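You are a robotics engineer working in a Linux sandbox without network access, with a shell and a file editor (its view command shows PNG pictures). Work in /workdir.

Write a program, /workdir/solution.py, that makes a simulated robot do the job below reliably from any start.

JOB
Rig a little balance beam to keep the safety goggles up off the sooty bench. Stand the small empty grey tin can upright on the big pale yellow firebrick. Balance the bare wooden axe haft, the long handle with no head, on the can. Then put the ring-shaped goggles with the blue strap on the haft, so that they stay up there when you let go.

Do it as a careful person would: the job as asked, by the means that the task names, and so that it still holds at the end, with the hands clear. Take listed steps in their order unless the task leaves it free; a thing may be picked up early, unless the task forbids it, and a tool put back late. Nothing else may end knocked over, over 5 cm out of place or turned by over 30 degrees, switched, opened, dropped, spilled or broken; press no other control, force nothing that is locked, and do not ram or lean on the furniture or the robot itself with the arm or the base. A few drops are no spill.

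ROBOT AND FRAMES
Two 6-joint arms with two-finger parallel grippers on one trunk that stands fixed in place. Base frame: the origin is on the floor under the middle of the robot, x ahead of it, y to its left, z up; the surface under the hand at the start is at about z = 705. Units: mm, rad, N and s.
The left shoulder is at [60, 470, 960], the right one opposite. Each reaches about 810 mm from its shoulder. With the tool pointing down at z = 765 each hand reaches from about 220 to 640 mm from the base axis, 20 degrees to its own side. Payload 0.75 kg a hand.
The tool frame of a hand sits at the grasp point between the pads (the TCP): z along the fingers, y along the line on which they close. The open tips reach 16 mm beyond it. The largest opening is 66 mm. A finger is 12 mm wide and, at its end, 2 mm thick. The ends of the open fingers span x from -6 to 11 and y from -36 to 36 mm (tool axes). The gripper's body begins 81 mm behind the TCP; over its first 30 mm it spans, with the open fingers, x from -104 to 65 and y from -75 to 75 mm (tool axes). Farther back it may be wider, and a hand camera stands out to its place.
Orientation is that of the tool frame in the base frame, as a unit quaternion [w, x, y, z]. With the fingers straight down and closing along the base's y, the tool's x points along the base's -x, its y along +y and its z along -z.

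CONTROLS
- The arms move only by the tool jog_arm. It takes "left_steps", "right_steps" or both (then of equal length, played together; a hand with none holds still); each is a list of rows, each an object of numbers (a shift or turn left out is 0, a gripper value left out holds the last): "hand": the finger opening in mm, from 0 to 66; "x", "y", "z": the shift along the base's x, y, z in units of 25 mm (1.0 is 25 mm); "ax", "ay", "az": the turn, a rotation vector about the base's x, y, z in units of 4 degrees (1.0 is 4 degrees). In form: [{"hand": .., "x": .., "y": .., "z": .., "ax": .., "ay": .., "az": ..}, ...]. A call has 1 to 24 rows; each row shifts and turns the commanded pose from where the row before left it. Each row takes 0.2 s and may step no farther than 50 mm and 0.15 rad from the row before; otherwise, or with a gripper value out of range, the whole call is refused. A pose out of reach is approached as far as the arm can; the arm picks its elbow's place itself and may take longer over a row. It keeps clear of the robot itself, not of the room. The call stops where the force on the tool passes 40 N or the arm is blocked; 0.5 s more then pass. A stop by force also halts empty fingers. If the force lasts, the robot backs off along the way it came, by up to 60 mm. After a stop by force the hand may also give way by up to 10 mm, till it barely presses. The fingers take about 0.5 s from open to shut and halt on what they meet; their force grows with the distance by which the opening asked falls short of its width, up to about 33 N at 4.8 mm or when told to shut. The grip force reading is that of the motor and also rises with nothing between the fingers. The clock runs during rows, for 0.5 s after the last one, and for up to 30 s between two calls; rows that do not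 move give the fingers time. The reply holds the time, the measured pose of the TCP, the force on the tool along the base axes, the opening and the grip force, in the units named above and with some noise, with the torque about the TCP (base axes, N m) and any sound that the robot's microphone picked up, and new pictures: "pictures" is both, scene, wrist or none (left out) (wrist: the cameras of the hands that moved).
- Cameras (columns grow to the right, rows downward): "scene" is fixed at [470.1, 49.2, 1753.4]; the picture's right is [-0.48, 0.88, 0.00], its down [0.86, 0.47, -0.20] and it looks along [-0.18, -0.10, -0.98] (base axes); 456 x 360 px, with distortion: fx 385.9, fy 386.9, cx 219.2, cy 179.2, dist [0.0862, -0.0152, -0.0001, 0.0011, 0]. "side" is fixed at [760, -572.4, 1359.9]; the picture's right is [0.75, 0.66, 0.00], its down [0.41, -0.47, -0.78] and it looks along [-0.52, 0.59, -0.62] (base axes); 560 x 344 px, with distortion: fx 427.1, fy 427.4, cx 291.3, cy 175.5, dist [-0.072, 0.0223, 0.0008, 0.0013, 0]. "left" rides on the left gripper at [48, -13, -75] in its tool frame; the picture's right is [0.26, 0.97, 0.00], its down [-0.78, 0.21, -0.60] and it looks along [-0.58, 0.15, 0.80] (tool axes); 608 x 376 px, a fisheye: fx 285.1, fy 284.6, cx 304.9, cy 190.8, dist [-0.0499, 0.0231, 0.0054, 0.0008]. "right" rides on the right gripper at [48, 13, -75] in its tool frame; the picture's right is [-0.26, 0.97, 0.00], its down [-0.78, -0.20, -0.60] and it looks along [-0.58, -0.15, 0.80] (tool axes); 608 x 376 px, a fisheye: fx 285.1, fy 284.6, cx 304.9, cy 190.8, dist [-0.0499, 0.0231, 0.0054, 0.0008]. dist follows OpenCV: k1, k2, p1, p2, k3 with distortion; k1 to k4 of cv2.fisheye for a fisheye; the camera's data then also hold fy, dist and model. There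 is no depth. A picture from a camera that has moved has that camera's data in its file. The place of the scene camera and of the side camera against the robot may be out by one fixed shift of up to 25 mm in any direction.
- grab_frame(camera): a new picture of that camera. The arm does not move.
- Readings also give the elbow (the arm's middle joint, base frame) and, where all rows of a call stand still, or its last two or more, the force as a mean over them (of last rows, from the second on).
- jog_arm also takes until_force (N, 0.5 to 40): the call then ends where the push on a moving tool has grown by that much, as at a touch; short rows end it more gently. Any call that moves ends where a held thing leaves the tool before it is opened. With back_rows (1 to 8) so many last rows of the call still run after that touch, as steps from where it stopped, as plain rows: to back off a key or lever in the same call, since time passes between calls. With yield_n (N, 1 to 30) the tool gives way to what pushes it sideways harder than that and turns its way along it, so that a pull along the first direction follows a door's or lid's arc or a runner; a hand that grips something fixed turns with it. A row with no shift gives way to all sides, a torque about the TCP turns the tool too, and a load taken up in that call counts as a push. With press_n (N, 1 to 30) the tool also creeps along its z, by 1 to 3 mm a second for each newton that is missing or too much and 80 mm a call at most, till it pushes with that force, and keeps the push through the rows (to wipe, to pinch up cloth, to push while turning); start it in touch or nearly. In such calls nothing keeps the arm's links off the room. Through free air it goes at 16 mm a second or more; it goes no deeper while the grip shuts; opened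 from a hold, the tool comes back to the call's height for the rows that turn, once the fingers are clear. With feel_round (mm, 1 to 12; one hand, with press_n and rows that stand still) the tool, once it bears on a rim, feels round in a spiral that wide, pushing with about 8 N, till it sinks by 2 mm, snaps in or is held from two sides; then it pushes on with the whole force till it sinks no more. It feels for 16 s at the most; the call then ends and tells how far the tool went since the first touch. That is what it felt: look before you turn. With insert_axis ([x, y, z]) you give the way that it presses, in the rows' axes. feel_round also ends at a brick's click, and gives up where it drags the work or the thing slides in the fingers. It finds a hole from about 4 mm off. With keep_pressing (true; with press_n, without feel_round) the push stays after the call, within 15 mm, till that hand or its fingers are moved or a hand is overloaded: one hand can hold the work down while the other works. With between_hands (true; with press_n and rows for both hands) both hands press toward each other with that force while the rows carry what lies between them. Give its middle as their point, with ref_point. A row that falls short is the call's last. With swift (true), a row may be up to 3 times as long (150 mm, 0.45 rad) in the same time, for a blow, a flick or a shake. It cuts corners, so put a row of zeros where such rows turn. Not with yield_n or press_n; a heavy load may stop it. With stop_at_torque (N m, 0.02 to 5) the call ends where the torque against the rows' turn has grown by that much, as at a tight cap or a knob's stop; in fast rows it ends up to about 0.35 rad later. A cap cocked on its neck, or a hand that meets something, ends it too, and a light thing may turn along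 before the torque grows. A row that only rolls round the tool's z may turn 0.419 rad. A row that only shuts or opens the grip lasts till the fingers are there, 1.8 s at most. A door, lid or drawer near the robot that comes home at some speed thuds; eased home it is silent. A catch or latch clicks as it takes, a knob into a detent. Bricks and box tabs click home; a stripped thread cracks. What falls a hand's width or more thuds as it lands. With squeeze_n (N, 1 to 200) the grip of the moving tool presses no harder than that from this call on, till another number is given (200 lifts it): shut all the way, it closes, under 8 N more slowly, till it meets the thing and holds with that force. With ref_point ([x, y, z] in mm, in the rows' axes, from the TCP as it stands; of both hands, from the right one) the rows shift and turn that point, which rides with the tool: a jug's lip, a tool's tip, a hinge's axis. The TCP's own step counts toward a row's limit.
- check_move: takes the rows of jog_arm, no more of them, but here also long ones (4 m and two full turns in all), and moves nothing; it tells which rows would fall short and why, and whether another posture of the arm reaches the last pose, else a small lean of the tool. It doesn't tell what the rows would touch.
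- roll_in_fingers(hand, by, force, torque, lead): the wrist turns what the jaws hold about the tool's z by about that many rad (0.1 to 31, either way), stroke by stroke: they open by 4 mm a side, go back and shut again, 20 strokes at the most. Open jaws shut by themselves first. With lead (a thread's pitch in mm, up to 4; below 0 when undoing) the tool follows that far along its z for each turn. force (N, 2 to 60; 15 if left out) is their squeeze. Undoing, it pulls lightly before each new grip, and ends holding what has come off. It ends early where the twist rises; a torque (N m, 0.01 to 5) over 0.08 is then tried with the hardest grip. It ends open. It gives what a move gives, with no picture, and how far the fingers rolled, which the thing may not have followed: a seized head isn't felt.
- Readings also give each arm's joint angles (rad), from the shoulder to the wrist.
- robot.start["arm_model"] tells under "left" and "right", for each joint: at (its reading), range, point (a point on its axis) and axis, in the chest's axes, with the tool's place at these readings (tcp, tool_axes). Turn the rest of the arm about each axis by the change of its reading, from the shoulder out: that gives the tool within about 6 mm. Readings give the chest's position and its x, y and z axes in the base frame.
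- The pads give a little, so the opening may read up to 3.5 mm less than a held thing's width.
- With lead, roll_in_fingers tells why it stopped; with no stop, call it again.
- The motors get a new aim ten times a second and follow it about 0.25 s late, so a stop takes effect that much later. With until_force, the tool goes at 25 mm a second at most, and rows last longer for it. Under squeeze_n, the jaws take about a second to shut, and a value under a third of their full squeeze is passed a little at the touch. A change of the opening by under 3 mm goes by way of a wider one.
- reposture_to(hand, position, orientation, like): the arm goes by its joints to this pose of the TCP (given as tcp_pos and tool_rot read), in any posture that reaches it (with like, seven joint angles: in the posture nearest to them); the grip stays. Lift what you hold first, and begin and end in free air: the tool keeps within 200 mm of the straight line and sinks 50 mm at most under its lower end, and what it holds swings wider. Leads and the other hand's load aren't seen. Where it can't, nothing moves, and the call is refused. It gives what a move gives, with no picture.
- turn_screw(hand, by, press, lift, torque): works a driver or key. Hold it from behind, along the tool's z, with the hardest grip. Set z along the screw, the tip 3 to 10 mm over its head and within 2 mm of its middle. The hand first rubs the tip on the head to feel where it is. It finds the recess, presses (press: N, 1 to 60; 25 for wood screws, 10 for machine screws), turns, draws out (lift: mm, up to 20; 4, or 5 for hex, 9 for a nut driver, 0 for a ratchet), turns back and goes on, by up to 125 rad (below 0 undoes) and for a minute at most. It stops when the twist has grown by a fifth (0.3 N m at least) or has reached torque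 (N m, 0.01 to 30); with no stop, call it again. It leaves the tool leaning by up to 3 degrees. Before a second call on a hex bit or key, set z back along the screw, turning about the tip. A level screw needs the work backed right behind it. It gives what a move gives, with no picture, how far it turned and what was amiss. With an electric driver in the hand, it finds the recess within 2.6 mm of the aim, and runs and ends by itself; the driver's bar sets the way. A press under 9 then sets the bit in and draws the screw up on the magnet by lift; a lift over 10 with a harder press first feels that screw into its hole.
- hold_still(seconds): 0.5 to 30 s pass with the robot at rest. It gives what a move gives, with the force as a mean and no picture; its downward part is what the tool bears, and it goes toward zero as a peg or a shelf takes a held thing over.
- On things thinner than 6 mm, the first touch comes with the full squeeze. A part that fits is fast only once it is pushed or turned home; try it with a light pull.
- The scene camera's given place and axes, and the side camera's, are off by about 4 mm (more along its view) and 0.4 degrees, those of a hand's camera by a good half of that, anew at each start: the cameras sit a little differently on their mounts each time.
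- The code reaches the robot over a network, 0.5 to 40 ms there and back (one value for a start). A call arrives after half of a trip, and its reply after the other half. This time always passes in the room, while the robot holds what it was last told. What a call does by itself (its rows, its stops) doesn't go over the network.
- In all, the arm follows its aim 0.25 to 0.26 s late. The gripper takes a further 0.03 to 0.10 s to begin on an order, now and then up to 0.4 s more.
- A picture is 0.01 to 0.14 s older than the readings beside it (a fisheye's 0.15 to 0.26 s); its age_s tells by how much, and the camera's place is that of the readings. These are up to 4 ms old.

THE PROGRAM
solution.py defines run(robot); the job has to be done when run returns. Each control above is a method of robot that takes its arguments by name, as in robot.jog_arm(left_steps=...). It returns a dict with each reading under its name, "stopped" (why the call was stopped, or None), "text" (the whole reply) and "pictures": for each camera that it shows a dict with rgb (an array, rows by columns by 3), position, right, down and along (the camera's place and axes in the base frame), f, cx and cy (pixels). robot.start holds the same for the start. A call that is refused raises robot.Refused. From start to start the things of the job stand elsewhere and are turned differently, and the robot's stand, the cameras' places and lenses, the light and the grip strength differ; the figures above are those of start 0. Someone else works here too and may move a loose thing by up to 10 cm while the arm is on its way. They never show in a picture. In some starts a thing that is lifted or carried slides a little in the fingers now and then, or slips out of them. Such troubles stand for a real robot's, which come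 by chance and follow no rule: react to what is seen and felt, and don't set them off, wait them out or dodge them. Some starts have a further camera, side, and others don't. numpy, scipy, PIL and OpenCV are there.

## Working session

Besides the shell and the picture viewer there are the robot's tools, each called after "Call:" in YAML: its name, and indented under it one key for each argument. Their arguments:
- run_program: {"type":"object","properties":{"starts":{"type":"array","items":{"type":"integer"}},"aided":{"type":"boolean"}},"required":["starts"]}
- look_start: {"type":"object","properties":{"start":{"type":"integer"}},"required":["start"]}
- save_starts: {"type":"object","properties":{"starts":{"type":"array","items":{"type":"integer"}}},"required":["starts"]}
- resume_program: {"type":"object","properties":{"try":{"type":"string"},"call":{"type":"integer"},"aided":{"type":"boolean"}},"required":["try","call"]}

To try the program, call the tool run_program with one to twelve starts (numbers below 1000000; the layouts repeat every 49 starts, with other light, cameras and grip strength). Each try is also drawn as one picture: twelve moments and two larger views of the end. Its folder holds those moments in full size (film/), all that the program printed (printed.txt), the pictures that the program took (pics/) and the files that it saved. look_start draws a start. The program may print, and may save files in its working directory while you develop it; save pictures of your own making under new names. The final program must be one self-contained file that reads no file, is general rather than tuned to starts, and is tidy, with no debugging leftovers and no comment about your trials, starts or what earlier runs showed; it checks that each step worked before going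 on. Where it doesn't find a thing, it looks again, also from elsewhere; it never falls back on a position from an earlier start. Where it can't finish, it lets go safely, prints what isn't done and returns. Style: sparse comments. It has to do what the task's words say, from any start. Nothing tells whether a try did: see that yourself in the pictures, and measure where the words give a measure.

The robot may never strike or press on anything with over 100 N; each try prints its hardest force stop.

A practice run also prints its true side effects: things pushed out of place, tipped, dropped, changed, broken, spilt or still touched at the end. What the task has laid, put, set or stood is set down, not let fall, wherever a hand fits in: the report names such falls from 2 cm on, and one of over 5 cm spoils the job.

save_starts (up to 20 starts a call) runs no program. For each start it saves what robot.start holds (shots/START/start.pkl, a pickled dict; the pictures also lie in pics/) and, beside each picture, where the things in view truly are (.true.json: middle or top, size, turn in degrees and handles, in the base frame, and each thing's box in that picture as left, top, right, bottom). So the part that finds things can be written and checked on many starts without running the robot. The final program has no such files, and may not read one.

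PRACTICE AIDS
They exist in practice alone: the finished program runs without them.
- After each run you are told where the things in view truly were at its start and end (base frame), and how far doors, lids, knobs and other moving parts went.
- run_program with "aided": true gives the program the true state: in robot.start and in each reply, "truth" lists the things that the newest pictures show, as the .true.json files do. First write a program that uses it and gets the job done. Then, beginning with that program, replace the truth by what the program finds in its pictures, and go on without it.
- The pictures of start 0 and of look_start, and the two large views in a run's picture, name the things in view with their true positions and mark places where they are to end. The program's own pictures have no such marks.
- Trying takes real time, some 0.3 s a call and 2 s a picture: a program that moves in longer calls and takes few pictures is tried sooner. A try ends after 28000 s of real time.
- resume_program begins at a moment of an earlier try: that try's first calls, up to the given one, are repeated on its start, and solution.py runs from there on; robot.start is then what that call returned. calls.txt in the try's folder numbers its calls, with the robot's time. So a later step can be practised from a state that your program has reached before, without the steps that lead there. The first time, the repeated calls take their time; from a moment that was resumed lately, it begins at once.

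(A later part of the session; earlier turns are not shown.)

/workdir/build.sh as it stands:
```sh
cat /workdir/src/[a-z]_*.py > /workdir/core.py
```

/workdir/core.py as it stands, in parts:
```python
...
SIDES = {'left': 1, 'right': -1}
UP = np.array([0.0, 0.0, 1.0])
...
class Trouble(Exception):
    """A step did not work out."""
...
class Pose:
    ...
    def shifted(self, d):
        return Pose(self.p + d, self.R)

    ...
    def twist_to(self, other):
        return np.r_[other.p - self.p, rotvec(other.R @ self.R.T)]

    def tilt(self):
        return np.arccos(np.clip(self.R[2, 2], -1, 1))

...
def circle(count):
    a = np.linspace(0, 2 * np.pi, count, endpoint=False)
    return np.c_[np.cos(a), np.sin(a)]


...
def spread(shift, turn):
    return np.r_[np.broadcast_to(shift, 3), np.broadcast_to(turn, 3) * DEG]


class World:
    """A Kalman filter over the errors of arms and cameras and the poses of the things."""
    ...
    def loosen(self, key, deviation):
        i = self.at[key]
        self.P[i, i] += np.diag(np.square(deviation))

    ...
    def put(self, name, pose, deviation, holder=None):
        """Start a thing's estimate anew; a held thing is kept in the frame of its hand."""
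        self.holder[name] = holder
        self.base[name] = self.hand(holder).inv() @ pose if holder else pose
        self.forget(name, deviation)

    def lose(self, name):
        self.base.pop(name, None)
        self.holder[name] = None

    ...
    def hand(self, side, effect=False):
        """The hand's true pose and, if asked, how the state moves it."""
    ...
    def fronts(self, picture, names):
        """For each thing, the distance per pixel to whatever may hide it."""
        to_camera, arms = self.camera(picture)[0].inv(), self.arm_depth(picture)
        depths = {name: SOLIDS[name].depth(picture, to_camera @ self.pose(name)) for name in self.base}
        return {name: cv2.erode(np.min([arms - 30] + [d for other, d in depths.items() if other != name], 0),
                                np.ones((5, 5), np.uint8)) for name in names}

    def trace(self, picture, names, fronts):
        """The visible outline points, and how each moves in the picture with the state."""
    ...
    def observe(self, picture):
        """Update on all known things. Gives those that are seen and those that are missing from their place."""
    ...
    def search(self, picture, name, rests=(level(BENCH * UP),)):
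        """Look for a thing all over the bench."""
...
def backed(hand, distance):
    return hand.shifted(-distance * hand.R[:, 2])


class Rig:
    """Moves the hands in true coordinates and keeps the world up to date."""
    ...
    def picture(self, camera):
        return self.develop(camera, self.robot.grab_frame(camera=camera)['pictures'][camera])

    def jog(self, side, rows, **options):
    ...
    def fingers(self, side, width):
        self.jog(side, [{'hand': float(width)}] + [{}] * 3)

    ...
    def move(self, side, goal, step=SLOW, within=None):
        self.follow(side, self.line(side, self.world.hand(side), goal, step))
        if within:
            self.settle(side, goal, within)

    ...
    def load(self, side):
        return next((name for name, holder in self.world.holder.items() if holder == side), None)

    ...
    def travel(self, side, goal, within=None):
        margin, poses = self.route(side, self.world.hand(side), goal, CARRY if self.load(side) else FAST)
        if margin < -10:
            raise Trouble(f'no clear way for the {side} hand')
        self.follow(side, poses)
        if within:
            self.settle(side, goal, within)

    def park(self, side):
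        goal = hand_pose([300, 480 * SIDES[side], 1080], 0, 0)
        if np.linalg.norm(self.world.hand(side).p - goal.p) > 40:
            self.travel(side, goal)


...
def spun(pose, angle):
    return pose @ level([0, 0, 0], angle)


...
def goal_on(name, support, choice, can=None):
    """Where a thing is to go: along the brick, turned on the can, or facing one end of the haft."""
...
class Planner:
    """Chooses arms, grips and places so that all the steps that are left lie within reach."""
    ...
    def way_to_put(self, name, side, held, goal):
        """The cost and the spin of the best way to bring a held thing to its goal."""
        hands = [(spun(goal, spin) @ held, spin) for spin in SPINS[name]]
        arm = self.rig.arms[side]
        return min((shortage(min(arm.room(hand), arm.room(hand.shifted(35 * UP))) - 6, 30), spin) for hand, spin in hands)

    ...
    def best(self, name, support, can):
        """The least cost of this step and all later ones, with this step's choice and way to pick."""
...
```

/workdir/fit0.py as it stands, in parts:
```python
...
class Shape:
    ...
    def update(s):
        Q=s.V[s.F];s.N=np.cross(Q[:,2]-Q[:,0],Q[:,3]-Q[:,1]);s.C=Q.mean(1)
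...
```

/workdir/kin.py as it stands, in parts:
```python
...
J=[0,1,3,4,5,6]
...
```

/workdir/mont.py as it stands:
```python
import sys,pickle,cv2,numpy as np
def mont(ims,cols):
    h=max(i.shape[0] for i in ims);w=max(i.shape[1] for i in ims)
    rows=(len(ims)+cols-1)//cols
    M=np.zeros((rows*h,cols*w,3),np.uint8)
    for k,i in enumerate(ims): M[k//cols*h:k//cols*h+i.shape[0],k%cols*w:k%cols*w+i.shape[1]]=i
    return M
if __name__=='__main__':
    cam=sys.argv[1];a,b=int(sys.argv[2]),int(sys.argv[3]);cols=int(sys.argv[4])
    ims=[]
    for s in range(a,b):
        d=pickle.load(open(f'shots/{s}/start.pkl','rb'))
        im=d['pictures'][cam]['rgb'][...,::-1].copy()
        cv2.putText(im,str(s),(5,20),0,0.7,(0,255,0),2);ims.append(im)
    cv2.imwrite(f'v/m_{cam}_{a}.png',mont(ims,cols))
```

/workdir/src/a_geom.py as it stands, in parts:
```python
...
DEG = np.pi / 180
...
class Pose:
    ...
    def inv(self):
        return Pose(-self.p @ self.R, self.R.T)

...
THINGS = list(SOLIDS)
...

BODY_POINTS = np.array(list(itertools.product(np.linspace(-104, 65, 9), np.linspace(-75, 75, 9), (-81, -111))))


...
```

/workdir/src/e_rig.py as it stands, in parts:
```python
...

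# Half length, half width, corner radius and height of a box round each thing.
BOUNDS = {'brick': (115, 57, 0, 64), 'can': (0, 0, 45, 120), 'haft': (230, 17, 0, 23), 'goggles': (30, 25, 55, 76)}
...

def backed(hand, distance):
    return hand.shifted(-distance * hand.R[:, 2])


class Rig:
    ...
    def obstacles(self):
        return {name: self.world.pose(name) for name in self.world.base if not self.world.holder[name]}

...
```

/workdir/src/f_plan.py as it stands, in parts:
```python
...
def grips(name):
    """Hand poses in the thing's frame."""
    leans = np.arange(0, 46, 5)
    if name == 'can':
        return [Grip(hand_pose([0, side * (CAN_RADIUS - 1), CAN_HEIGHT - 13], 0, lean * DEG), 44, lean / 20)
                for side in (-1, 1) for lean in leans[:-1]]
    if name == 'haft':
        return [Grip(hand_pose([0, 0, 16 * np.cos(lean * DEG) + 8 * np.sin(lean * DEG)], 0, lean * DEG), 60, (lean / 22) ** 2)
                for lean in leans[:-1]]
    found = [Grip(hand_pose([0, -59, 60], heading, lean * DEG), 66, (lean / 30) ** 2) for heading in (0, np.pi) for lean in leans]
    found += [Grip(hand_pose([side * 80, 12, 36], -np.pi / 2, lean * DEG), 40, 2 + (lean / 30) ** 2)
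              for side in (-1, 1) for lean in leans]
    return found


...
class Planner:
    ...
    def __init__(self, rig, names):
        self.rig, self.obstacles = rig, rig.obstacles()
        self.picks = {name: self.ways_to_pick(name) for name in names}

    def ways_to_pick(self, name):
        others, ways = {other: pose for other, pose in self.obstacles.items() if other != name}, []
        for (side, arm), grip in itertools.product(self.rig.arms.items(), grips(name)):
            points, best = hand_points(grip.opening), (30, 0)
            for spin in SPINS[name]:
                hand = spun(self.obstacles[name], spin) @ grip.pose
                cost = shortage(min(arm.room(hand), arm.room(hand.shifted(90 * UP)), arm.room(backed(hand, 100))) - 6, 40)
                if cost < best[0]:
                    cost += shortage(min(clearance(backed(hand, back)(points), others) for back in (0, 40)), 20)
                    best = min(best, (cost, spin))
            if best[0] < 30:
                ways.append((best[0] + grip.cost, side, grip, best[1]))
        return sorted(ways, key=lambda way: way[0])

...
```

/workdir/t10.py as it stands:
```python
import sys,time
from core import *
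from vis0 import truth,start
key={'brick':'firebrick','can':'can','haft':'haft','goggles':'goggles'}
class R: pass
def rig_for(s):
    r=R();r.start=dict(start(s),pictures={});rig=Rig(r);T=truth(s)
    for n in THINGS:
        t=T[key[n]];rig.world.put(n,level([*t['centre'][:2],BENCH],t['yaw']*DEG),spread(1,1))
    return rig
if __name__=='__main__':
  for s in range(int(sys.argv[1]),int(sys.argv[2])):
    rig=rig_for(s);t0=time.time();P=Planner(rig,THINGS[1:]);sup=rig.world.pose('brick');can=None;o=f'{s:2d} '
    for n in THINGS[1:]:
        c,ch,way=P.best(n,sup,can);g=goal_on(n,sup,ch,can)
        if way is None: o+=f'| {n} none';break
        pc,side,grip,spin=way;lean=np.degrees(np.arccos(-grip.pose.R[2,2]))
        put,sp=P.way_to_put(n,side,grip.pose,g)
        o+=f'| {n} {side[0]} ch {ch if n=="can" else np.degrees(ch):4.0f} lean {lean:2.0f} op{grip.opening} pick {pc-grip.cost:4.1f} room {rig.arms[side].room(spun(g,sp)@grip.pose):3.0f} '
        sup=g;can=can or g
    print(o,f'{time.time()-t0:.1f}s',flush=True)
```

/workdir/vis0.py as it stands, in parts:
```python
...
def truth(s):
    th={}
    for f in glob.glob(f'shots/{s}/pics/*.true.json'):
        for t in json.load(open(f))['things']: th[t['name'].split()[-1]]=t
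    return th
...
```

View /workdir/v/a.png

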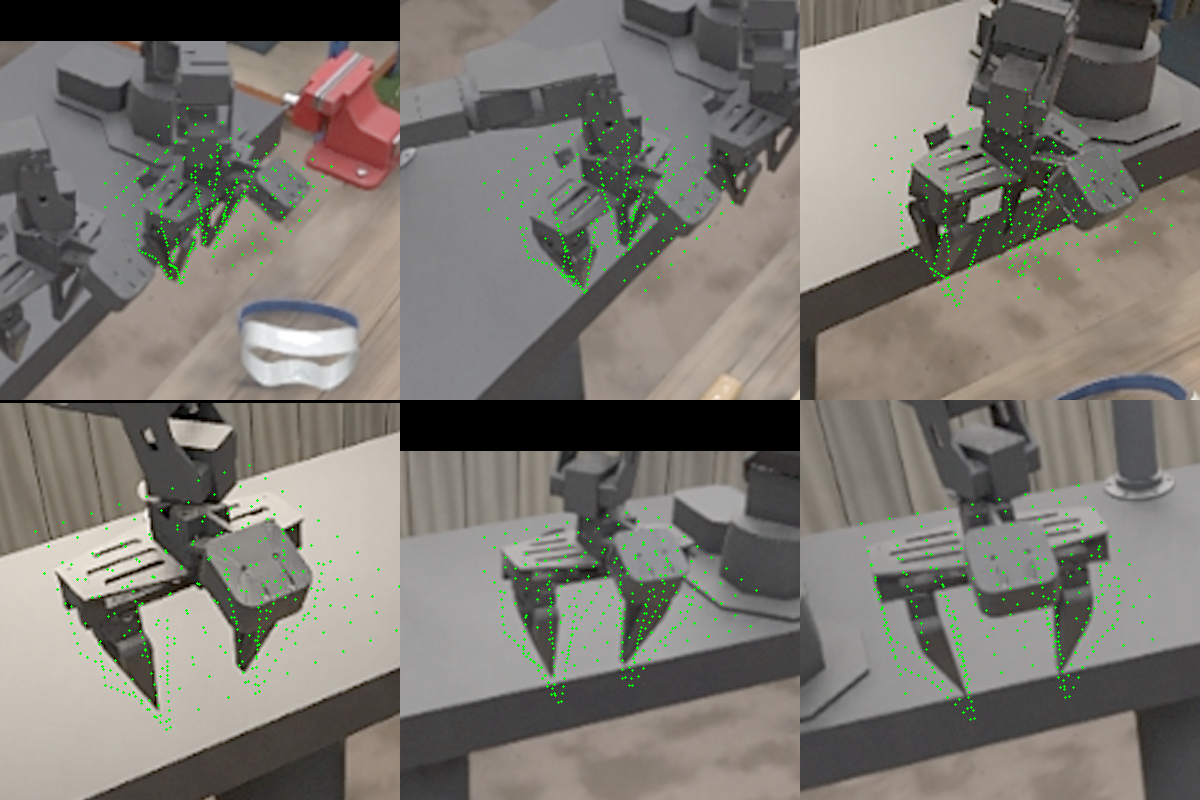

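```bash
cd /workdir; python - <<'E'
s=open('src/a_geom.py').read()
s=s.replace('''BODY_POINTS = np.array(list(itertools.product(np.linspace(-104, 65, 9), np.linspace(-75, 75, 9), (-81, -111))))
''','''BODY_POINTS = np.array([*itertools.product((-34, 0, 34), np.linspace(-75, 75, 9), (-81, -111)),
                        *itertools.product(np.linspace(-104, 65, 9), (-30, 0, 30), (-81, -111))])
''')
open('src/a_geom.py','w').write(s)
s=open('src/e_rig.py').read()
a=s.index('# Half length');b=s.index('def backed')
s=s[:a]+'''# Rounded boxes round each thing: middle y, half length, half width, corner radius, height.
BOUNDS = {'brick': [(0, 115, 57, 0, 64)], 'can': [(0, 0, 0, 45, 120)], 'haft': [(0, 230, 17, 0, 23)],
          'goggles': [(0, 30, 25, 53, 50), (-50, 36, 0, 31, 76)]}
FAST, CARRY, SLOW = 36, 20, 6


def clearance(points, obstacles):
    least = np.inf
    for name, pose in obstacles.items():
        P = pose.inv()(points)
        for middle, length, width, radius, height in BOUNDS[name]:
            out = np.hypot(*np.maximum(np.abs(P[:, :2] - [0, middle]) - [length, width], 0).T) - radius
            up = np.abs(P[:, 2] - height / 2) - height / 2
            least = min(least, np.min(np.where((out > 0) & (up > 0), np.hypot(out, up), np.maximum(out, up))))
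    return least


'''+s[b:]
open('src/e_rig.py','w').write(s)
s=open('src/f_plan.py').read()
s=s.replace('''44, lean / 20)
                for side in (-1, 1) for lean in leans[:-1]]''','''44, (lean / 35) ** 2)
                for side in (-1, 1) for lean in (*leans, 50, 55)]''')
s=s.replace("0, lean * DEG), 60, (lean / 22) ** 2)\n                for lean in leans[:-1]]","0, lean * DEG), opening, (lean / 22) ** 2 + cost)\n                for lean in leans[:-1] for opening, cost in ((56, 0), (42, 1))]")
s=s.replace('''        others, ways = {other: pose for other, pose in self.obstacles.items() if other != name}, []
''','''        others, ways = {other: self.obstacles[other] for other in THINGS if other != name and (other not in names or THINGS.index(other) > THINGS.index(name))}, []
''').replace("def ways_to_pick(self, name):","def ways_to_pick(self, name, names):").replace("self.ways_to_pick(name)","self.ways_to_pick(name, names)")
s=s.replace("for back in (0, 40)), 20)","for back in (0, 40)) + 8, 28)")
open('src/f_plan.py','w').write(s)
E
sh build.sh; (python t10.py 0 25 > v/o1.txt & python t10.py 25 49 > v/o2.txt; wait); cat v/o1.txt v/o2.txt
```

```text
 0 | can r ch  -55 lean 15 op44 pick  0.0 room  46 | haft l ch  120 lean 25 op56 pick  1.3 room  40 | goggles l ch   90 lean 15 op66 pick  0.0 room  42  1.4s
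 1 | can r ch   28 lean 15 op44 pick  0.0 room  39 | haft r ch   68 lean 25 op56 pick  0.0 room  44 | goggles l ch   90 lean 30 op66 pick  0.0 room  46  1.5s
 2 | can r ch  -28 lean 30 op44 pick  0.0 room  43 | haft r ch   60 lean 30 op56 pick  0.0 room  36 | goggles l ch   90 lean  0 op66 pick  0.0 room  83  1.3s
 3 | can r ch   28 lean 35 op44 pick  0.0 room  41 | haft l ch  135 lean 15 op56 pick  0.0 room  40 | goggles l ch   90 lean  0 op66 pick  0.0 room  66  1.5s
 4 | can r ch   28 lean  5 op44 pick  0.0 room  45 | haft r ch   60 lean 15 op56 pick  0.0 room  42 | goggles l ch   90 lean 40 op66 pick  0.0 room  46  1.4s
 5 | can r ch   55 lean 25 op44 pick  0.0 room  44 | haft l ch  112 lean 30 op56 pick  0.7 room  37 | goggles l ch   90 lean 25 op66 pick  0.0 room  44  1.4s
 6 | can r ch   28 lean 30 op44 pick  0.0 room  48 | haft r ch   68 lean 35 op56 pick  0.0 room  36 | goggles l ch   90 lean 40 op66 pick  0.3 room  41  1.3s
 7 | can r ch   28 lean 15 op44 pick  0.0 room  49 | haft r ch   75 lean 20 op56 pick  0.4 room  34 | goggles l ch  -90 lean 35 op40 pick  0.8 room  41  1.2s
 8 | can r ch   28 lean 55 op44 pick  0.0 room  39 | haft l ch   98 lean 10 op56 pick  1.7 room  44 | goggles l ch   90 lean  0 op40 pick  0.0 room  44  1.1s
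 9 | can r ch  -55 lean 35 op44 pick  0.0 room  38 | haft l ch  128 lean 25 op56 pick  3.8 room  42 | goggles l ch   90 lean  0 op66 pick  0.0 room  34  1.4s
10 | can r ch   55 lean  5 op44 pick  0.0 room  41 | haft r ch   60 lean 15 op56 pick  0.1 room  40 | goggles l ch   90 lean  5 op66 pick  0.0 room  54  1.2s
11 | can r ch   55 lean 25 op44 pick  0.0 room  47 | haft r ch   53 lean 25 op56 pick  1.3 room  30 | goggles l ch   90 lean 30 op66 pick  0.0 room  42  1.3s
12 | can r ch    0 lean 25 op44 pick  0.0 room  36 | haft r ch   68 lean 35 op56 pick  0.0 room  39 | goggles l ch   90 lean 40 op66 pick  0.2 room  32  1.2s
13 | can r ch   55 lean 30 op44 pick  0.0 room  41 | haft l ch  112 lean 10 op56 pick  0.1 room  48 | goggles l ch   90 lean  0 op66 pick  0.0 room  85  0.7s
14 | can r ch    0 lean 10 op44 pick  0.0 room  46 | haft r ch   75 lean 20 op56 pick  0.1 room  43 | goggles l ch   90 lean 30 op66 pick  0.0 room  44  0.7s
15 | can r ch  -28 lean 30 op44 pick  0.0 room  42 | haft r ch   82 lean 40 op56 pick  1.4 room  22 | goggles l ch  -90 lean 45 op40 pick  0.5 room  20  0.6s
16 | can r ch    0 lean 20 op44 pick  0.0 room  38 | haft r ch   68 lean 30 op56 pick  0.1 room  44 | goggles l ch   90 lean 30 op66 pick  0.0 room  43  0.8s
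17 | can r ch    0 lean 35 op44 pick  0.0 room  43 | haft l ch  135 lean 15 op56 pick  0.0 room  38 | goggles l ch   90 lean  0 op66 pick  0.0 room  64  0.7s
18 | can r ch    0 lean 15 op44 pick  0.0 room  38 | haft r ch   68 lean 25 op56 pick  0.0 room  41 | goggles l ch   90 lean 40 op66 pick  0.0 room  38  0.7s
19 | can r ch  -55 lean 30 op44 pick  0.0 room  38 | haft r ch   68 lean 40 op56 pick  0.0 room  40 | goggles l ch   90 lean 40 op66 pick  0.4 room  34  0.6s
20 | can r ch   28 lean 40 op44 pick  0.0 room  40 | haft l ch  105 lean 40 op56 pick  0.6 room  51 | goggles l ch   90 lean 20 op66 pick  0.0 room  43  0.9s
21 | can r ch    0 lean  0 op44 pick  0.0 room  48 | haft r ch   68 lean 15 op56 pick  0.0 room  46 | goggles l ch   90 lean 40 op66 pick  0.0 room  40  0.8s
22 | can r ch    0 lean 15 op44 pick  0.0 room  42 | haft l ch  112 lean 25 op56 pick  0.4 room  43 | goggles l ch   90 lean 10 op66 pick  0.0 room  47  0.8s
23 | can r ch  -55 lean 15 op44 pick  0.0 room  38 | haft l ch  105 lean 40 op56 pick  1.6 room  25 | goggles l ch   90 lean 35 op66 pick  0.1 room  29  0.9s
24 | can r ch  -28 lean 30 op44 pick  0.0 room  43 | haft l ch  135 lean 25 op42 pick  2.4 room  51 | goggles l ch   90 lean  0 op66 pick  0.0 room  44  1.1s
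25 | can r ch  -28 lean 40 op44 pick  0.0 room  45 | haft l ch  128 lean 20 op56 pick  0.2 room  41 | goggles l ch   90 lean  0 op66 pick  0.0 room  50  1.3s
26 | can r ch   28 lean 45 op44 pick  0.0 room  44 | haft l ch  112 lean 35 op56 pick  0.4 room  87 | goggles l ch   90 lean  0 op66 pick  0.0 room  49  1.4s
27 | can r ch   55 lean  0 op44 pick  0.0 room  48 | haft l ch  128 lean 15 op56 pick  0.6 room  40 | goggles l ch   90 lean  0 op66 pick  0.0 room  66  1.4s
28 | can r ch   28 lean 25 op44 pick  0.0 room  44 | haft r ch   68 lean 30 op56 pick  0.0 room  38 | goggles l ch   90 lean 25 op66 pick  0.3 room  46  1.6s
29 | can r ch  -28 lean 20 op44 pick  0.0 room  48 | haft r ch   75 lean 25 op56 pick  0.0 room  36 | goggles l ch   90 lean 25 op66 pick  0.1 room  39  1.6s
30 | can r ch   28 lean  0 op44 pick  0.0 room  58 | haft r ch   68 lean 10 op56 pick  0.0 room  55 | goggles l ch   90 lean 40 op66 pick  0.0 room  35  1.2s
31 | can r ch   55 lean 15 op44 pick  0.0 room  50 | haft l ch  128 lean 15 op56 pick  0.0 room  38 | goggles l ch   90 lean  0 op66 pick  0.0 room  64  1.3s
32 | can r ch   55 lean  0 op44 pick  0.0 room  47 | haft r ch   68 lean 15 op56 pick  0.0 room  45 | goggles l ch   90 lean 40 op66 pick  0.6 room  42  1.5s
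33 | can r ch   28 lean 40 op44 pick  0.0 room  42 | haft r ch   60 lean 40 op56 pick  0.0 room  26 | goggles l ch   90 lean 30 op66 pick  0.8 room  32  1.3s
34 | can r ch  -55 lean 20 op44 pick  0.0 room  42 | haft r ch   45 lean 25 op56 pick  0.0 room  41 | goggles l ch  -90 lean 40 op66 pick  0.7 room  44  1.5s
35 | can r ch   28 lean 20 op44 pick  0.0 room  47 | haft r ch   45 lean 25 op56 pick  0.0 room  48 | goggles l ch  -90 lean 35 op66 pick  0.0 room  50  1.6s
36 | can r ch   55 lean 35 op44 pick  0.0 room  46 | haft r ch   60 lean 35 op56 pick  0.5 room  29 | goggles l ch   90 lean 40 op66 pick  0.1 room  48  0.9s
37 | can r ch    0 lean  0 op44 pick  0.0 room  47 | haft r ch   75 lean 15 op56 pick  0.0 room  44 | goggles l ch   90 lean 25 op66 pick  0.0 room  47  0.7s
38 | can r ch  -28 lean 25 op44 pick  0.0 room  48 | haft r ch   68 lean 30 op56 pick  0.0 room  40 | goggles l ch   90 lean 30 op66 pick  0.0 room  46  0.7s
39 | can r ch    0 lean 35 op44 pick  0.0 room  44 | haft l ch  135 lean  5 op56 pick  0.6 room  36 | goggles l ch   90 lean  0 op66 pick  0.0 room  96  0.7s
40 | can r ch   28 lean 30 op44 pick  0.0 room  48 | haft r ch   75 lean 35 op56 pick  0.5 room  28 | goggles l ch  -90 lean 45 op40 pick  0.1 room  20  0.7s
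41 | can r ch   28 lean 35 op44 pick  0.0 room  47 | haft r ch   82 lean 40 op56 pick  1.7 room  12 | goggles l ch  -90 lean 45 op40 pick  0.0 room  16  0.6s
42 | can r ch  -55 lean 15 op44 pick  0.0 room  45 | haft l ch  112 lean 15 op56 pick  0.4 room  47 | goggles l ch   90 lean  0 op66 pick  0.0 room  70  0.7s
43 | can r ch    0 lean 35 op44 pick  0.0 room  45 | haft l ch  135 lean 25 op56 pick  0.0 room  57 | goggles l ch   90 lean  0 op66 pick  0.0 room  49  0.8s
44 | can r ch   28 lean 10 op44 pick  0.0 room  42 | haft r ch   68 lean 20 op56 pick  0.4 room  44 | goggles l ch   90 lean 25 op66 pick  0.0 room  47  0.8s
45 | can r ch    0 lean 25 op44 pick  0.0 room  48 | haft r ch   75 lean 30 op56 pick  1.3 room  35 | goggles l ch   90 lean 20 op66 pick  1.1 room  39  0.8s
46 | can r ch   55 lean 20 op44 pick  0.0 room  37 | haft r ch   68 lean 30 op56 pick  0.0 room  45 | goggles l ch   90 lean 25 op66 pick  0.3 room  45  0.9s
47 | can r ch   28 lean 45 op44 pick  0.0 room  44 | haft l ch  120 lean 30 op56 pick  1.4 room  39 | goggles l ch  -90 lean 35 op40 pick  0.0 room  52  0.8s
48 | can r ch  -28 lean 35 op44 pick  0.0 room  44 | haft l ch  128 lean 20 op56 pick  0.0 room  46 | goggles l ch   90 lean  0 op66 pick  0.0 room  55  1.0s
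```

```bash
cd /workdir; cat > src/g_job.py <<'E'
# ---------------------------------------------------------------- the job

SUPPORT = dict(zip(THINGS[1:], THINGS))


class Job(Rig):

    def look(self, *cameras):
        """Update from these cameras. Gives the things seen and the things missing."""
        seen, missing = set(), set()
        for name in self.world.base:
            if self.world.holder[name]:
                self.world.loosen(name, spread(0.7, 0.7))
            else:
                self.world.loosen(name, spread([0.3, 0.3, 0.05], [0.02, 0.02, 0.15]))
        for camera in cameras:
            here, gone = self.world.observe(self.picture(camera))
            seen, missing = seen | set(here), missing | set(gone)
        return seen, missing

    def find(self, name, cameras):
        self.world.lose(name)
        return any(self.world.search(self.picture(camera), name) for camera in cameras)

    def survey(self):
        for side in SIDES:
            self.park(side)
        pictures = [self.picture(camera) for camera in self.fixed_cameras]
        for name in THINGS:
            if not any(self.world.search(picture, name) for picture in pictures):
                raise Trouble(f'the {name} is not found')
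        self.look(*self.fixed_cameras, *SIDES)

    def plan(self, name):
        world = self.world
        planner = Planner(self, THINGS[THINGS.index(name):])
        _, choice, way = planner.best(name, world.pose(SUPPORT[name]), world.pose('can'))
        if way is None:
            raise Trouble(f'the {name} is out of reach')
        return choice, *way[1:]

    def pick_up(self, name, side, grip, spin):
        world = self.world

        def aim():
            return spun(world.pose(name), spin) @ grip.pose

        self.fingers(side, grip.opening)
        self.travel(side, backed(aim(), 100))
        for back in (45, 0, 0):
            if name not in self.look(side)[0]:
                return False
            self.move(side, backed(aim(), back), 10, within=3 if back else 1.2)
        self.fingers(side, 0)
        world.put(name, world.pose(name), spread(2, 2), side)
        self.look(side)
        self.move(side, world.hand(side).shifted(25 * UP), 8)
        world.loosen(name, spread(2, 3))
        return name in self.look(side, *self.fixed_cameras)[0]

    def set_down(self, name, side, choice, opening):
        world = self.world

        def goal():
            return goal_on(name, world.pose(SUPPORT[name]), choice, world.pose('can'))

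        def held():
            return world.pose(name).inv() @ world.hand(side)

        spin = Planner(self, []).way_to_put(name, side, held(), goal())[1]

        def aim(height):
            return spun(goal(), spin).shifted(height * UP) @ held()

        self.travel(side, aim(35))
        self.look(side, *self.fixed_cameras)
        for height in (12, 4):
            self.move(side, aim(height), within=1.5)
            self.look(side)
        self.move(side, aim(-1), 3, within=1.2)
        self.look(side)
        self.jog(side, [{'hand': float(width)} for width in np.linspace(self.arms[side].width + 3.5, opening, 5)] + [{}] * 2)
        world.put(name, spun(goal(), spin), spread([3, 3, 0.7], 3 if name == 'goggles' else [0.5, 0.5, 3]))
        self.look(side)
        self.move(side, backed(world.hand(side), 70), 10)
        self.look(side)

    def do(self, name):
        for _ in range(4):
            choice, side, grip, spin = self.plan(name)
            if self.pick_up(name, side, grip, spin):
                self.set_down(name, side, choice, grip.opening)
                self.park(side)
                self.look(*self.fixed_cameras)
                return
            self.fingers(side, grip.opening)
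            self.world.lose(name)
            self.move(side, backed(self.world.hand(side), 60), 15)
            self.park(side)
            if not self.find(name, self.fixed_cameras):
                raise Trouble(f'the {name} is not found')


def run(robot):
    job = Job(robot)
    try:
        job.survey()
        for name in THINGS[1:]:
            job.do(name)
    except Trouble as trouble:
        print('Not done:', trouble)
E
cat > dev.py <<'E'
import pickle,time,os,cv2,numpy as np
class Logger:
    def __init__(s,robot):
        s._r=robot;s.start=robot.start;s.Refused=robot.Refused;s.log=[('start',{},robot.start)];s.truth={}
        s.see(robot.start)
    def see(s,o):
        for t in o.get('truth') or []: s.truth[t['name'].split()[-1].replace('fire','')]=t
    def __getattr__(s,n):
        f=getattr(s._r,n)
        def g(**k):
            o=f(**k);s.log.append((n,k,o));s.see(o);return o
        return g
    def note(s,*a): s.log.append(('note',a,{}))
    def save(s): pickle.dump(s.log,open('log.pkl','wb'))
class Replay:
    class Refused(Exception): pass
    def __init__(s,path):
        s.log=[e for e in pickle.load(open(path,'rb')) if e[0]!='note'];s.start=s.log[0][2];s.i=0
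    def __getattr__(s,n):
        def g(**k):
            s.i+=1
            if s.i>=len(s.log) or s.log[s.i][0]!=n: raise SystemExit(f'replay diverged at {s.i}')
            return s.log[s.i][2]
        return g
def overlay(C,W,pic,scale=1):
    im=cv2.resize(np.uint8(pic.rgb[...,::-1]),None,fx=scale,fy=scale,interpolation=cv2.INTER_CUBIC)
    names=[n for n in C.THINGS if n in W.base]
    if names:
        uv,nn,col,D,own=W.trace(pic,names,W.fronts(pic,names))
        for u,k in zip(uv,own): cv2.circle(im,tuple(np.int32(((u+.5)*scale-.5)*16)),12,{'brick':(0,0,255),'can':(0,255,0),'haft':(255,0,255),'goggles':(0,128,255)}[names[k]],-1,cv2.LINE_AA,4)
    return im
def instrument(C,robot,out='ov'):
    os.makedirs(out,exist_ok=True);np.set_printoptions(suppress=True,precision=1,linewidth=200)
    N=lambda:len(robot.log)-1
    fit=C.World.fit;last={}
    def fit2(W,pic,names):
        r=fit(W,pic,names);last.update(r);return r
    C.World.fit=fit2
    def errs(W):
        o=''
        for n in C.THINGS:
            if n in W.base and n in robot.truth:
                p=W.pose(n);t=robot.truth[n];c=p([0,0,{'brick':32,'can':60,'haft':11,'goggles':37.5}[n]])
                o+=f" {n[0]}{'*' if W.holder[n] else ''}{np.round(c-t['centre'],0).astype(int)}"+(f"t{np.degrees(p.tilt()):.0f}/{t['tilt']}" if n!='brick' else '')
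        return o
    obs=C.World.observe
    def obs2(W,pic,*a,**k):
        last.clear();r=obs(W,pic,*a,**k)
        print(f'{N():3d}   {pic.name:5s}',' '.join(f'{n[0]}{v[0]}:{v[1]:.2f}' for n,v in last.items()),'MISSING '+str(r[1]) if r[1] else '',errs(W))
        im=overlay(C,W,pic);cv2.putText(im,f'{N()} {pic.name}',(5,20),0,0.6,(0,255,255),2);cv2.imwrite(f'{out}/{N():03d}_{pic.name}.jpg',im)
        return r
    C.World.observe=obs2
    sea=C.World.search
    def sea2(W,pic,name,*a,**k):
        r=sea(W,pic,name,*a,**k);print(f'{N():3d}   search {name} in {pic.name}:',r,errs(W) if r else '');return r
    C.World.search=sea2
    fol=C.Rig.follow
    def fol2(R,side,poses,*a,**k):
        try: fol(R,side,poses,*a,**k)
        finally:
            t=R.world.hand(side).twist_to(poses[-1]);A=R.arms[side]
            print(f'{N():3d} {side[0]} n{len(poses)} to {np.round(poses[-1].p).astype(int)} miss {t[:3]} {np.degrees(t[3:])} F{np.round(A.force).astype(int)} w{A.width}')
    C.Rig.follow=fol2
    for m in [m for m in vars(C.Job) if m in('plan','pick_up','set_down','survey','do','find','recover','check')]+['fingers']:
        def wrap(f,m):
            def g(J,*a,**k):
                print(f'{N():3d} == {m}',*[x for x in a if isinstance(x,(str,int,float))]);r=f(J,*a,**k)
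                if m=='plan': print('      ',*[(f'lean {np.degrees(np.arccos(-x.pose.R[2,2])):.0f} at {x.pose.p} op {x.opening}' if isinstance(x,C.Grip) else x) for x in r])
                if m=='fingers': print('       width',J.arms[a[0]].width)
                return r
            return g
        setattr(C.Job,m,wrap(getattr(C.Job,m),m))
E
cat > solution_dev.py <<'E'
import sys; sys.path.insert(0,'/workdir')
import traceback
import core, dev
def run(robot):
    robot=dev.Logger(robot);dev.instrument(core,robot)
    try: core.run(robot)
    except Exception: print(traceback.format_exc())
    finally: robot.save()
E
cp solution_dev.py solution.py; sh build.sh
cat > ov.py <<'E'
import sys,glob,cv2
from mont import mont
d=sorted(glob.glob(f'runs/*{sys.argv[1]}'))[-1];fs=sorted(glob.glob(d+'/ov/*.jpg'))
a,b=int(sys.argv[2]),int(sys.argv[3]);cams=sys.argv[4].split(',') if len(sys.argv)>4 else None
fs=[f for f in fs if a<=int(f.split('/')[-1][:3])<=b and (not cams or f.split('_')[-1][:-4] in cams)]
print(d,len(fs));cv2.imwrite('v/a.png',mont([cv2.imread(f) for f in fs[:12]],3 if len(fs)>4 else 2))
E
```

```text
(no output)
```

Call:
run_program:
  starts: [13]
  aided: true

```text
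start 13: the program ran to its end; ended at 96 s after 74 calls; force stops 1, the hardest at 41 N; side effects: none; picture: runs/008_start13/film.png
truly, at the start (base frame, mm): tin water can middle [433.0, -245.0, 765.0], turned 83.0 degrees; yellow firebrick middle [463.0, 8.0, 737.0], turned 92.0 degrees; hickory axe haft middle [329.0, 176.0, 716.0], turned 99.0 degrees; safety goggles middle [498.0, 226.0, 742.0], turned -91.0 degrees; ball-pein hammer middle [650.0, -267.0, 717.0], turned 90.0 degrees; centre punch middle [635.0, 50.0, 711.0], turned 0.0 degrees
truly, at the end (base frame, mm): tin water can middle [462.0, 39.0, 829.0], turned -146.0 degrees; yellow firebrick middle [463.0, 8.0, 737.0], turned 92.0 degrees; hickory axe haft middle [329.0, 176.0, 716.0], turned 99.0 degrees; safety goggles middle [498.0, 226.0, 742.0], turned -91.0 degrees; cross-pein hammer middle [665.0, 340.0, 721.0], turned -90.0 degrees; centre punch middle [635.0, 50.0, 711.0], turned 0.0 degrees; round hot punch middle [680.0, 15.0, 714.0], turned 0.0 degrees; beeswax tin middle [380.0, -620.0, 716.0], turned -90.0 degrees
truly, parts that move: vice jaw slides from 0 (shut) to 80 (open) mm: 0 at the start, 0 to 0 on the way, 0 at the end; calliper leg turns from 0 (shut) to 60 (open) degrees: 0 at the start, 0 to 0 on the way, 0 at the end
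] miss [-0.3  0.5  3. ] [-0.6 -1.  -0.8] F[14 22  6] w2.4
 51   right b52:0.96 c75:0.69 h0:0.00 g0:0.00   b[ 3 -1  0] c*[ 2 -1  1]t1/2 h[ 3 -1  0]t0/5 g[ 4 -1  0]t0/1
 52 r n3 to [488  -3 877] miss [ 0.6  0.2 -2.7] [0.6 0.6 0.7] F[7 7 6] w2.4
 53 r n1 to [488  -3 877] miss [-2.7  1.2 -2.1] [-0.7 -0.6 -0.7] F[2 6 9] w2.4
 54 r n1 to [488  -3 877] miss [-0.5 -0.4 -2.1] [0.6 1.5 0.5] F[14 15 10] w2.3
 55 r n1 to [488  -3 877] miss [-0.9  1.8 -2. ] [-0.5 -1.1 -0.3] F[-17 -20   1] w2.5
 56 r n1 to [488  -3 877] miss [ 0.5 -1.8 -1.9] [0.4 0.9 0.3] F[ 4  1 10] w2.5
 57   right b50:0.98 c72:0.72 h0:0.00 g0:0.00   b[ 3 -1  0] c*[ 2 -1  1]t1/0 h[ 3 -1  0]t0/5 g[ 4 -1  0]t0/1
 59   right b56:0.96 c125:0.61 h0:0.00 g20:1.00   b[ 3 -2 -1] c[ 2 -2  1]t0/0 h[ 3 -2  0]t0/5 g[ 4 -3  0]t0/1
 60 r n10 to [457 -11 932] miss [-1.   0.1  9. ] [ 0.9 -0.9  0.1] F[16 20 -2] w44.2
 61   right b70:0.97 c146:0.72 h0:0.00 g63:0.94   b[ 2 -2 -1] c[ 2 -2  1]t0/0 h[ 3 -2  0]t0/5 g[ 4 -2  0]t0/1
 62 r n19 to [ 300 -480 1080] miss [ -4.6  -2.8 -22.7] [-2.1  1.5  0.1] F[  2   2 -10] w44.2
 63   scene b128:1.00 c59:1.00 h177:0.98 g207:0.72   b[ 2 -2 -1] c[ 2 -2  1]t0/0 h[ 3 -2  0]t0/5 g[ 4 -3  0]t0/1
 64   side  b103:0.99 c79:0.94 h143:0.94 g152:0.90   b[ 2 -2 -1] c[ 2 -2  1]t0/0 h[ 3 -2  0]t0/5 g[ 4 -3  0]t0/1
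 64 == do haft
 64 == plan haft
       2.0943951023931953 left lean 15 at [ 0.   0.  17.5] op 56 3.141592653589793
 64 == pick_up haft left 3.141592653589793
 64 == fingers left 56
       width 56.1
 66 l n15 to [328 200 819] miss [4.  4.4 4.7] [ 0.2 -1.2  0.3] F[-8  8  4] w56.1
 67   left  b86:0.82 c54:0.99 h108:1.00 g113:0.89   b[ 3 -3 -1] c[ 3 -3  1]t0/0 h[ 4 -3  0]t0/5 g[ 5 -3  0]t0/1
 68 l n7 to [332 185 766] miss [-0.6 -0.3 -1.1] [ 0.   0.2 -0. ] F[-8  9  5] w56.1
 69   left  b86:0.94 c38:0.98 h110:0.99 g85:0.84   b[ 3 -3 -1] c[ 3 -3  1]t0/0 h[ 5 -3  0]t1/5 g[ 5 -4  0]t0/1
 70 l n6 to [334 173 723] miss [ 0.4 -1.9 -0.7] [-0.4  0.3  0.4] F[-10  12  15] w56.1
 71 l n1 to [334 173 723] miss [ 0.1 -1.8 -0.5] [-0.1 -0.2  0.3] F[-13  15  16] w56.1
 72 l n1 to [334 173 723] miss [-0.6 -2.3 -0.6] [-0.1 -0.6 -1.1] F[-11  19  25] w56.6
 73 l n1 to [334 173 723] miss [-0.8 -1.  -0.7] [0.1 0.2 1.4] F[-6 20 30] w56.9
 74 l n1 to [334 173 723] miss [-1.7 -0.5 -1.2] [-0.   0.5  1.2] F[ 1 -1 -1] w59.6
Not done: the left arm was stopped: stopped in row 2 (left hand): the force on the tool passed its limit at 41 N (the readings are from after the stop); the commanded pose is now the measured one
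```

```bash
cd /workdir; head -90 runs/008_start13/printed.txt; python ov.py start13 0 80 left,right
```

```text
  0 == survey
  1 l n15 to [ 300  480 1080] miss [ 2.6 -4.3 -6.2] [ 0.8 -0.1  0.3] F[-2 -1 -2] w65.9
  2 r n14 to [ 300 -480 1080] miss [ 0.5  3.1 -5.3] [-0.3 -0.1 -0.5] F[ 1  2 -9] w65.5
  4   search brick in scene: True  b[-1  0  0]
  4   search can in scene: True  b[0 0 0] c[ 2 -1  0]t0/0
  4   search haft in scene: True  b[  3 -22   0] c[  5 -22   0]t0/0 h[  3 -23   0]t0/5
  4   search goggles in scene: True  b[  3 -22   0] c[  5 -23   0]t0/0 h[  3 -23   0]t0/5 g[  3 -22   0]t0/1
  5   scene b131:0.99 c63:0.92 h177:0.98 g208:0.72   b[  3 -20   0] c[  5 -21   0]t0/0 h[  3 -22   0]t0/5 g[  3 -22   0]t0/1
  6   side  b137:0.99 c85:0.96 h149:0.94 g165:0.91   b[  1 -13   0] c[  3 -14   0]t0/0 h[  1 -14   0]t0/5 g[  2 -14   0]t0/1
  7   left  b71:0.96 c0:0.00 h227:1.00 g47:0.98   b[ 4 -3  0] c[ 5 -3  0]t0/0 h[ 4 -3  0]t0/5 g[ 5 -3  0]t0/1
  8   right b51:0.96 c75:0.87 h31:0.63 g0:0.00   b[ 3 -2  0] c[ 4 -3  0]t0/0 h[ 4 -3  0]t0/5 g[ 4 -2  0]t0/1
  8 == do can
  8 == plan can
       27.5 right lean 25 at [  0. -44. 107.] op 44 1.8325957145940461
  8 == pick_up can right 1.8325957145940461
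  8 == fingers right 44
       width 44.0
 10 r n15 to [ 390 -209  903] miss [ 4.9 -5.4  7.1] [ 1.  -0.4  0.9] F[-13 -14  -2] w44.0
 11   right b0:0.00 c142:0.89 h0:0.00 g0:0.00   b[ 2 -1  0] c[ 3 -1  0]t0/0 h[ 2 -1  0]t0/5 g[ 3 -1  0]t0/1
 12 r n7 to [ 390 -230  853] miss [-6.8  7.6 -0.9] [0.7 0.7 0.1] F[2 3 6] w44.0
 13 r n1 to [ 390 -230  853] miss [ 8.3 -7.4  2.2] [-0.7 -0.9  0.1] F[-5 -6  2] w44.0
 14 r n1 to [ 390 -230  853] miss [-6.2  7.1 -0.6] [ 1.1  0.4 -0.5] F[-7 -5  1] w44.0
 15 r n1 to [ 390 -230  853] miss [ 6.4 -8.1  2.1] [-0.9 -0.2  0.5] F[ 3  1 -1] w44.0
 16 r n1 to [ 390 -230  853] miss [-6.5  8.5 -0.5] [ 1.  -0.3 -1.4] F[11 10 -4] w44.0
 17   right b0:0.00 c131:0.86 h0:0.00 g0:0.00   b[2 0 0] c[ 2 -1  0]t0/0 h[ 2 -1  0]t0/5 g[ 3 -1  0]t0/1
 18 r n6 to [ 392 -250  812] miss [-2.  -0.6 -3.6] [-0.4  1.4  1.1] F[2 3 6] w44.0
 19 r n1 to [ 392 -250  812] miss [4.1 0.4 1.6] [-0.3 -1.6 -0.5] F[-12 -10   3] w44.0
 20 r n1 to [ 392 -250  812] miss [-4.9 -2.1 -2. ] [-0.2  1.4  0.4] F[-10 -11   4] w44.0
 21 r n1 to [ 392 -250  812] miss [ 5.3 -0.8  1.4] [-0.3 -1.4  0.2] F[3 1 3] w44.0
 22 r n1 to [ 392 -250  812] miss [-3.   1.4  0.2] [0.6 1.3 0.1] F[-4 -3  3] w44.0
 23   right b0:0.00 c120:0.94 h0:0.00 g0:0.00   b[1 0 0] c[ 2 -1  0]t0/0 h[ 2 -1  0]t0/5 g[ 2 -1  0]t0/1
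 24 r n1 to [ 391 -250  812] miss [ 4.6 -1.9  3.2] [-0.5 -1.7 -0.6] F[10  7 -6] w44.0
 25 r n1 to [ 391 -250  812] miss [-3.5  3.   0.7] [0.9 1.4 0.6] F[12 12 -5] w44.0
 26 r n1 to [ 391 -250  812] miss [ 4.6 -2.1  1.8] [-0.6 -1.5 -0.4] F[ 7  6 -8] w44.0
 27 r n1 to [ 391 -250  812] miss [-4.7  4.4 -1.3] [0.9 1.3 0.4] F[-1  0 -8] w44.0
 28 r n1 to [ 391 -250  812] miss [ 5.5 -7.8  0.6] [-1.  -1.3 -0.9] F[-2 -3 -7] w44.0
 28 == fingers right 0
       width 2.4
 30   right b0:0.00 c77:0.73 h0:0.00 g0:0.00   b[ 3 -1  0] c*[ 3 -4  1]t3/1 h[ 4 -2  0]t0/5 g[ 4 -1  0]t0/1
 31 r n5 to [ 387 -239  839] miss [0.5 1.3 2.8] [ 0.4 -0.  -0. ] F[ -1   0 -10] w2.4
 32   right b0:0.00 c75:0.93 h0:0.00 g0:0.00   b[ 3 -1  0] c*[ 5 -2  1]t2/1 h[ 4 -2  0]t0/5 g[ 4 -2  0]t0/1
 33   scene b131:1.00 c18:1.00 h177:0.98 g208:0.75   b[ 3 -2  0] c*[ 4 -2  0]t2/1 h[ 4 -2  0]t0/5 g[ 4 -2  0]t0/1
 34   side  b134:1.00 c56:0.91 h144:0.97 g164:0.92   b[ 4 -2  0] c*[ 3 -2  0]t1/1 h[ 4 -2  0]t0/5 g[ 4 -2  0]t0/1
 34 == set_down can right 27.5 44
 36 r n43 to [488  -6 912] miss [-6.5  4.2  2.4] [-0.  -3.7  0.4] F[-20 -23  -5] w2.4
 37   right b45:1.00 c75:0.79 h0:0.00 g0:0.00   b[ 4 -1  0] c*[ 3 -1  0]t4/5 h[ 4 -2  0]t0/5 g[ 4 -1  0]t0/1
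 38   scene b47:0.99 c13:1.00 h158:1.00 g209:0.75   b[ 4 -1  0] c*[ 3 -2  0]t4/5 h[ 3 -2  0]t0/5 g[ 4 -2  0]t0/1
 39   side  b87:0.99 c22:1.00 h45:0.78 g86:0.91   b[ 4 -1  0] c*[ 3 -2  0]t4/5 h[ 3 -1  0]t0/5 g[ 4 -1  0]t0/1
 40 r n6 to [488  -4 889] miss [ 3.3 -2.7  9.2] [0.7 0.9 0.3] F[21 27 -1] w2.4
 41 r n1 to [488  -4 889] miss [-3.1  4.5  4.2] [-0.1 -1.4 -0.2] F[-1  0 -9] w2.4
 42 r n1 to [488  -4 889] miss [ 3.6 -4.7 -0.4] [0.6 1.1 0.3] F[21 26 -1] w2.4
 43 r n1 to [488  -4 889] miss [-4.1  4.   1.8] [-0.4 -0.8 -0.5] F[ 6  8 -7] w2.4
 44 r n1 to [488  -4 889] miss [ 4.2 -3.3 -0.7] [0.4 0.7 0.3] F[13 16 -6] w2.4
 45   right b49:1.00 c73:0.71 h0:0.00 g0:0.00   b[ 3 -1  0] c*[ 3 -1  0]t0/1 h[ 3 -1  0]t0/5 g[ 4 -1  0]t0/1
 46 r n3 to [488  -3 882] miss [-2.8  3.6 -2.9] [-0.7 -0.8 -0.2] F[-4 -3  0] w2.4
 47 r n1 to [488  -3 882] miss [ 2.2 -5.2 -9.4] [-0.3  1.4  0.3] F[-16 -22  -3] w2.4
 48 r n1 to [488  -3 882] miss [-2.2  3.9 -0.4] [-0.3 -0.7 -0.2] F[4 4 6] w2.4
 49 r n1 to [488  -3 882] miss [ 2.1 -3.6 -1.4] [0.4 1.  0.5] F[-4 -5  1] w2.4
 50 r n1 to [488  -3 882] miss [-0.3  0.5  3. ] [-0.6 -1.  -0.8] F[14 22  6] w2.4
 51   right b52:0.96 c75:0.69 h0:0.00 g0:0.00   b[ 3 -1  0] c*[ 2 -1  1]t1/2 h[ 3 -1  0]t0/5 g[ 4 -1  0]t0/1
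 52 r n3 to [488  -3 877] miss [ 0.6  0.2 -2.7] [0.6 0.6 0.7] F[7 7 6] w2.4
 53 r n1 to [488  -3 877] miss [-2.7  1.2 -2.1] [-0.7 -0.6 -0.7] F[2 6 9] w2.4
 54 r n1 to [488  -3 877] miss [-0.5 -0.4 -2.1] [0.6 1.5 0.5] F[14 15 10] w2.3
 55 r n1 to [488  -3 877] miss [-0.9  1.8 -2. ] [-0.5 -1.1 -0.3] F[-17 -20   1] w2.5
 56 r n1 to [488  -3 877] miss [ 0.5 -1.8 -1.9] [0.4 0.9 0.3] F[ 4  1 10] w2.5
 57   right b50:0.98 c72:0.72 h0:0.00 g0:0.00   b[ 3 -1  0] c*[ 2 -1  1]t1/0 h[ 3 -1  0]t0/5 g[ 4 -1  0]t0/1
 59   right b56:0.96 c125:0.61 h0:0.00 g20:1.00   b[ 3 -2 -1] c[ 2 -2  1]t0/0 h[ 3 -2  0]t0/5 g[ 4 -3  0]t0/1
 60 r n10 to [457 -11 932] miss [-1.   0.1  9. ] [ 0.9 -0.9  0.1] F[16 20 -2] w44.2
 61   right b70:0.97 c146:0.72 h0:0.00 g63:0.94   b[ 2 -2 -1] c[ 2 -2  1]t0/0 h[ 3 -2  0]t0/5 g[ 4 -2  0]t0/1
 62 r n19 to [ 300 -480 1080] miss [ -4.6  -2.8 -22.7] [-2.1  1.5  0.1] F[  2   2 -10] w44.2
 63   scene b128:1.00 c59:1.00 h177:0.98 g207:0.72   b[ 2 -2 -1] c[ 2 -2  1]t0/0 h[ 3 -2  0]t0/5 g[ 4 -3  0]t0/1
 64   side  b103:0.99 c79:0.94 h143:0.94 g152:0.90   b[ 2 -2 -1] c[ 2 -2  1]t0/0 h[ 3 -2  0]t0/5 g[ 4 -3  0]t0/1
 64 == do haft
 64 == plan haft
       2.0943951023931953 left lean 15 at [ 0.   0.  17.5] op 56 3.141592653589793
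 64 == pick_up haft left 3.141592653589793
 64 == fingers left 56
       width 56.1
 66 l n15 to [328 200 819] miss [4.  4.4 4.7] [ 0.2 -1.2  0.3] F[-8  8  4] w56.1
 67   left  b86:0.82 c54:0.99 h108:1.00 g113:0.89   b[ 3 -3 -1] c[ 3 -3  1]t0/0 h[ 4 -3  0]t0/5 g[ 5 -3  0]t0/1
 68 l n7 to [332 185 766] miss [-0.6 -0.3 -1.1] [ 0.   0.2 -0. ] F[-8  9  5] w56.1
 69   left  b86:0.94 c38:0.98 h110:0.99 g85:0.84   b[ 3 -3 -1] c[ 3 -3  1]t0/0 h[ 5 -3  0]t1/5 g[ 5 -4  0]t0/1
 70 l n6 to [334 173 723] miss [ 0.4 -1.9 -0.7] [-0.4  0.3  0.4] F[-10  12  15] w56.1
 71 l n1 to [334 173 723] miss [ 0.1 -1.8 -0.5] [-0.1 -0.2  0.3] F[-13  15  16] w56.1
 72 l n1 to [334 173 723] miss [-0.6 -2.3 -0.6] [-0.1 -0.6 -1.1] F[-11  19  25] w56.6
 73 l n1 to [334 173 723] miss [-0.8 -1.  -0.7] [0.1 0.2 1.4] F[-6 20 30] w56.9
 74 l n1 to [334 173 723] miss [-1.7 -0.5 -1.2] [-0.   0.5  1.2] F[ 1 -1 -1] w59.6
Not done: the left arm was stopped: stopped in row 2 (left hand): the force on the tool passed its limit at 41 N (the readings are from after the stop); the commanded pose is now the measured one
runs/008_start13 15
```

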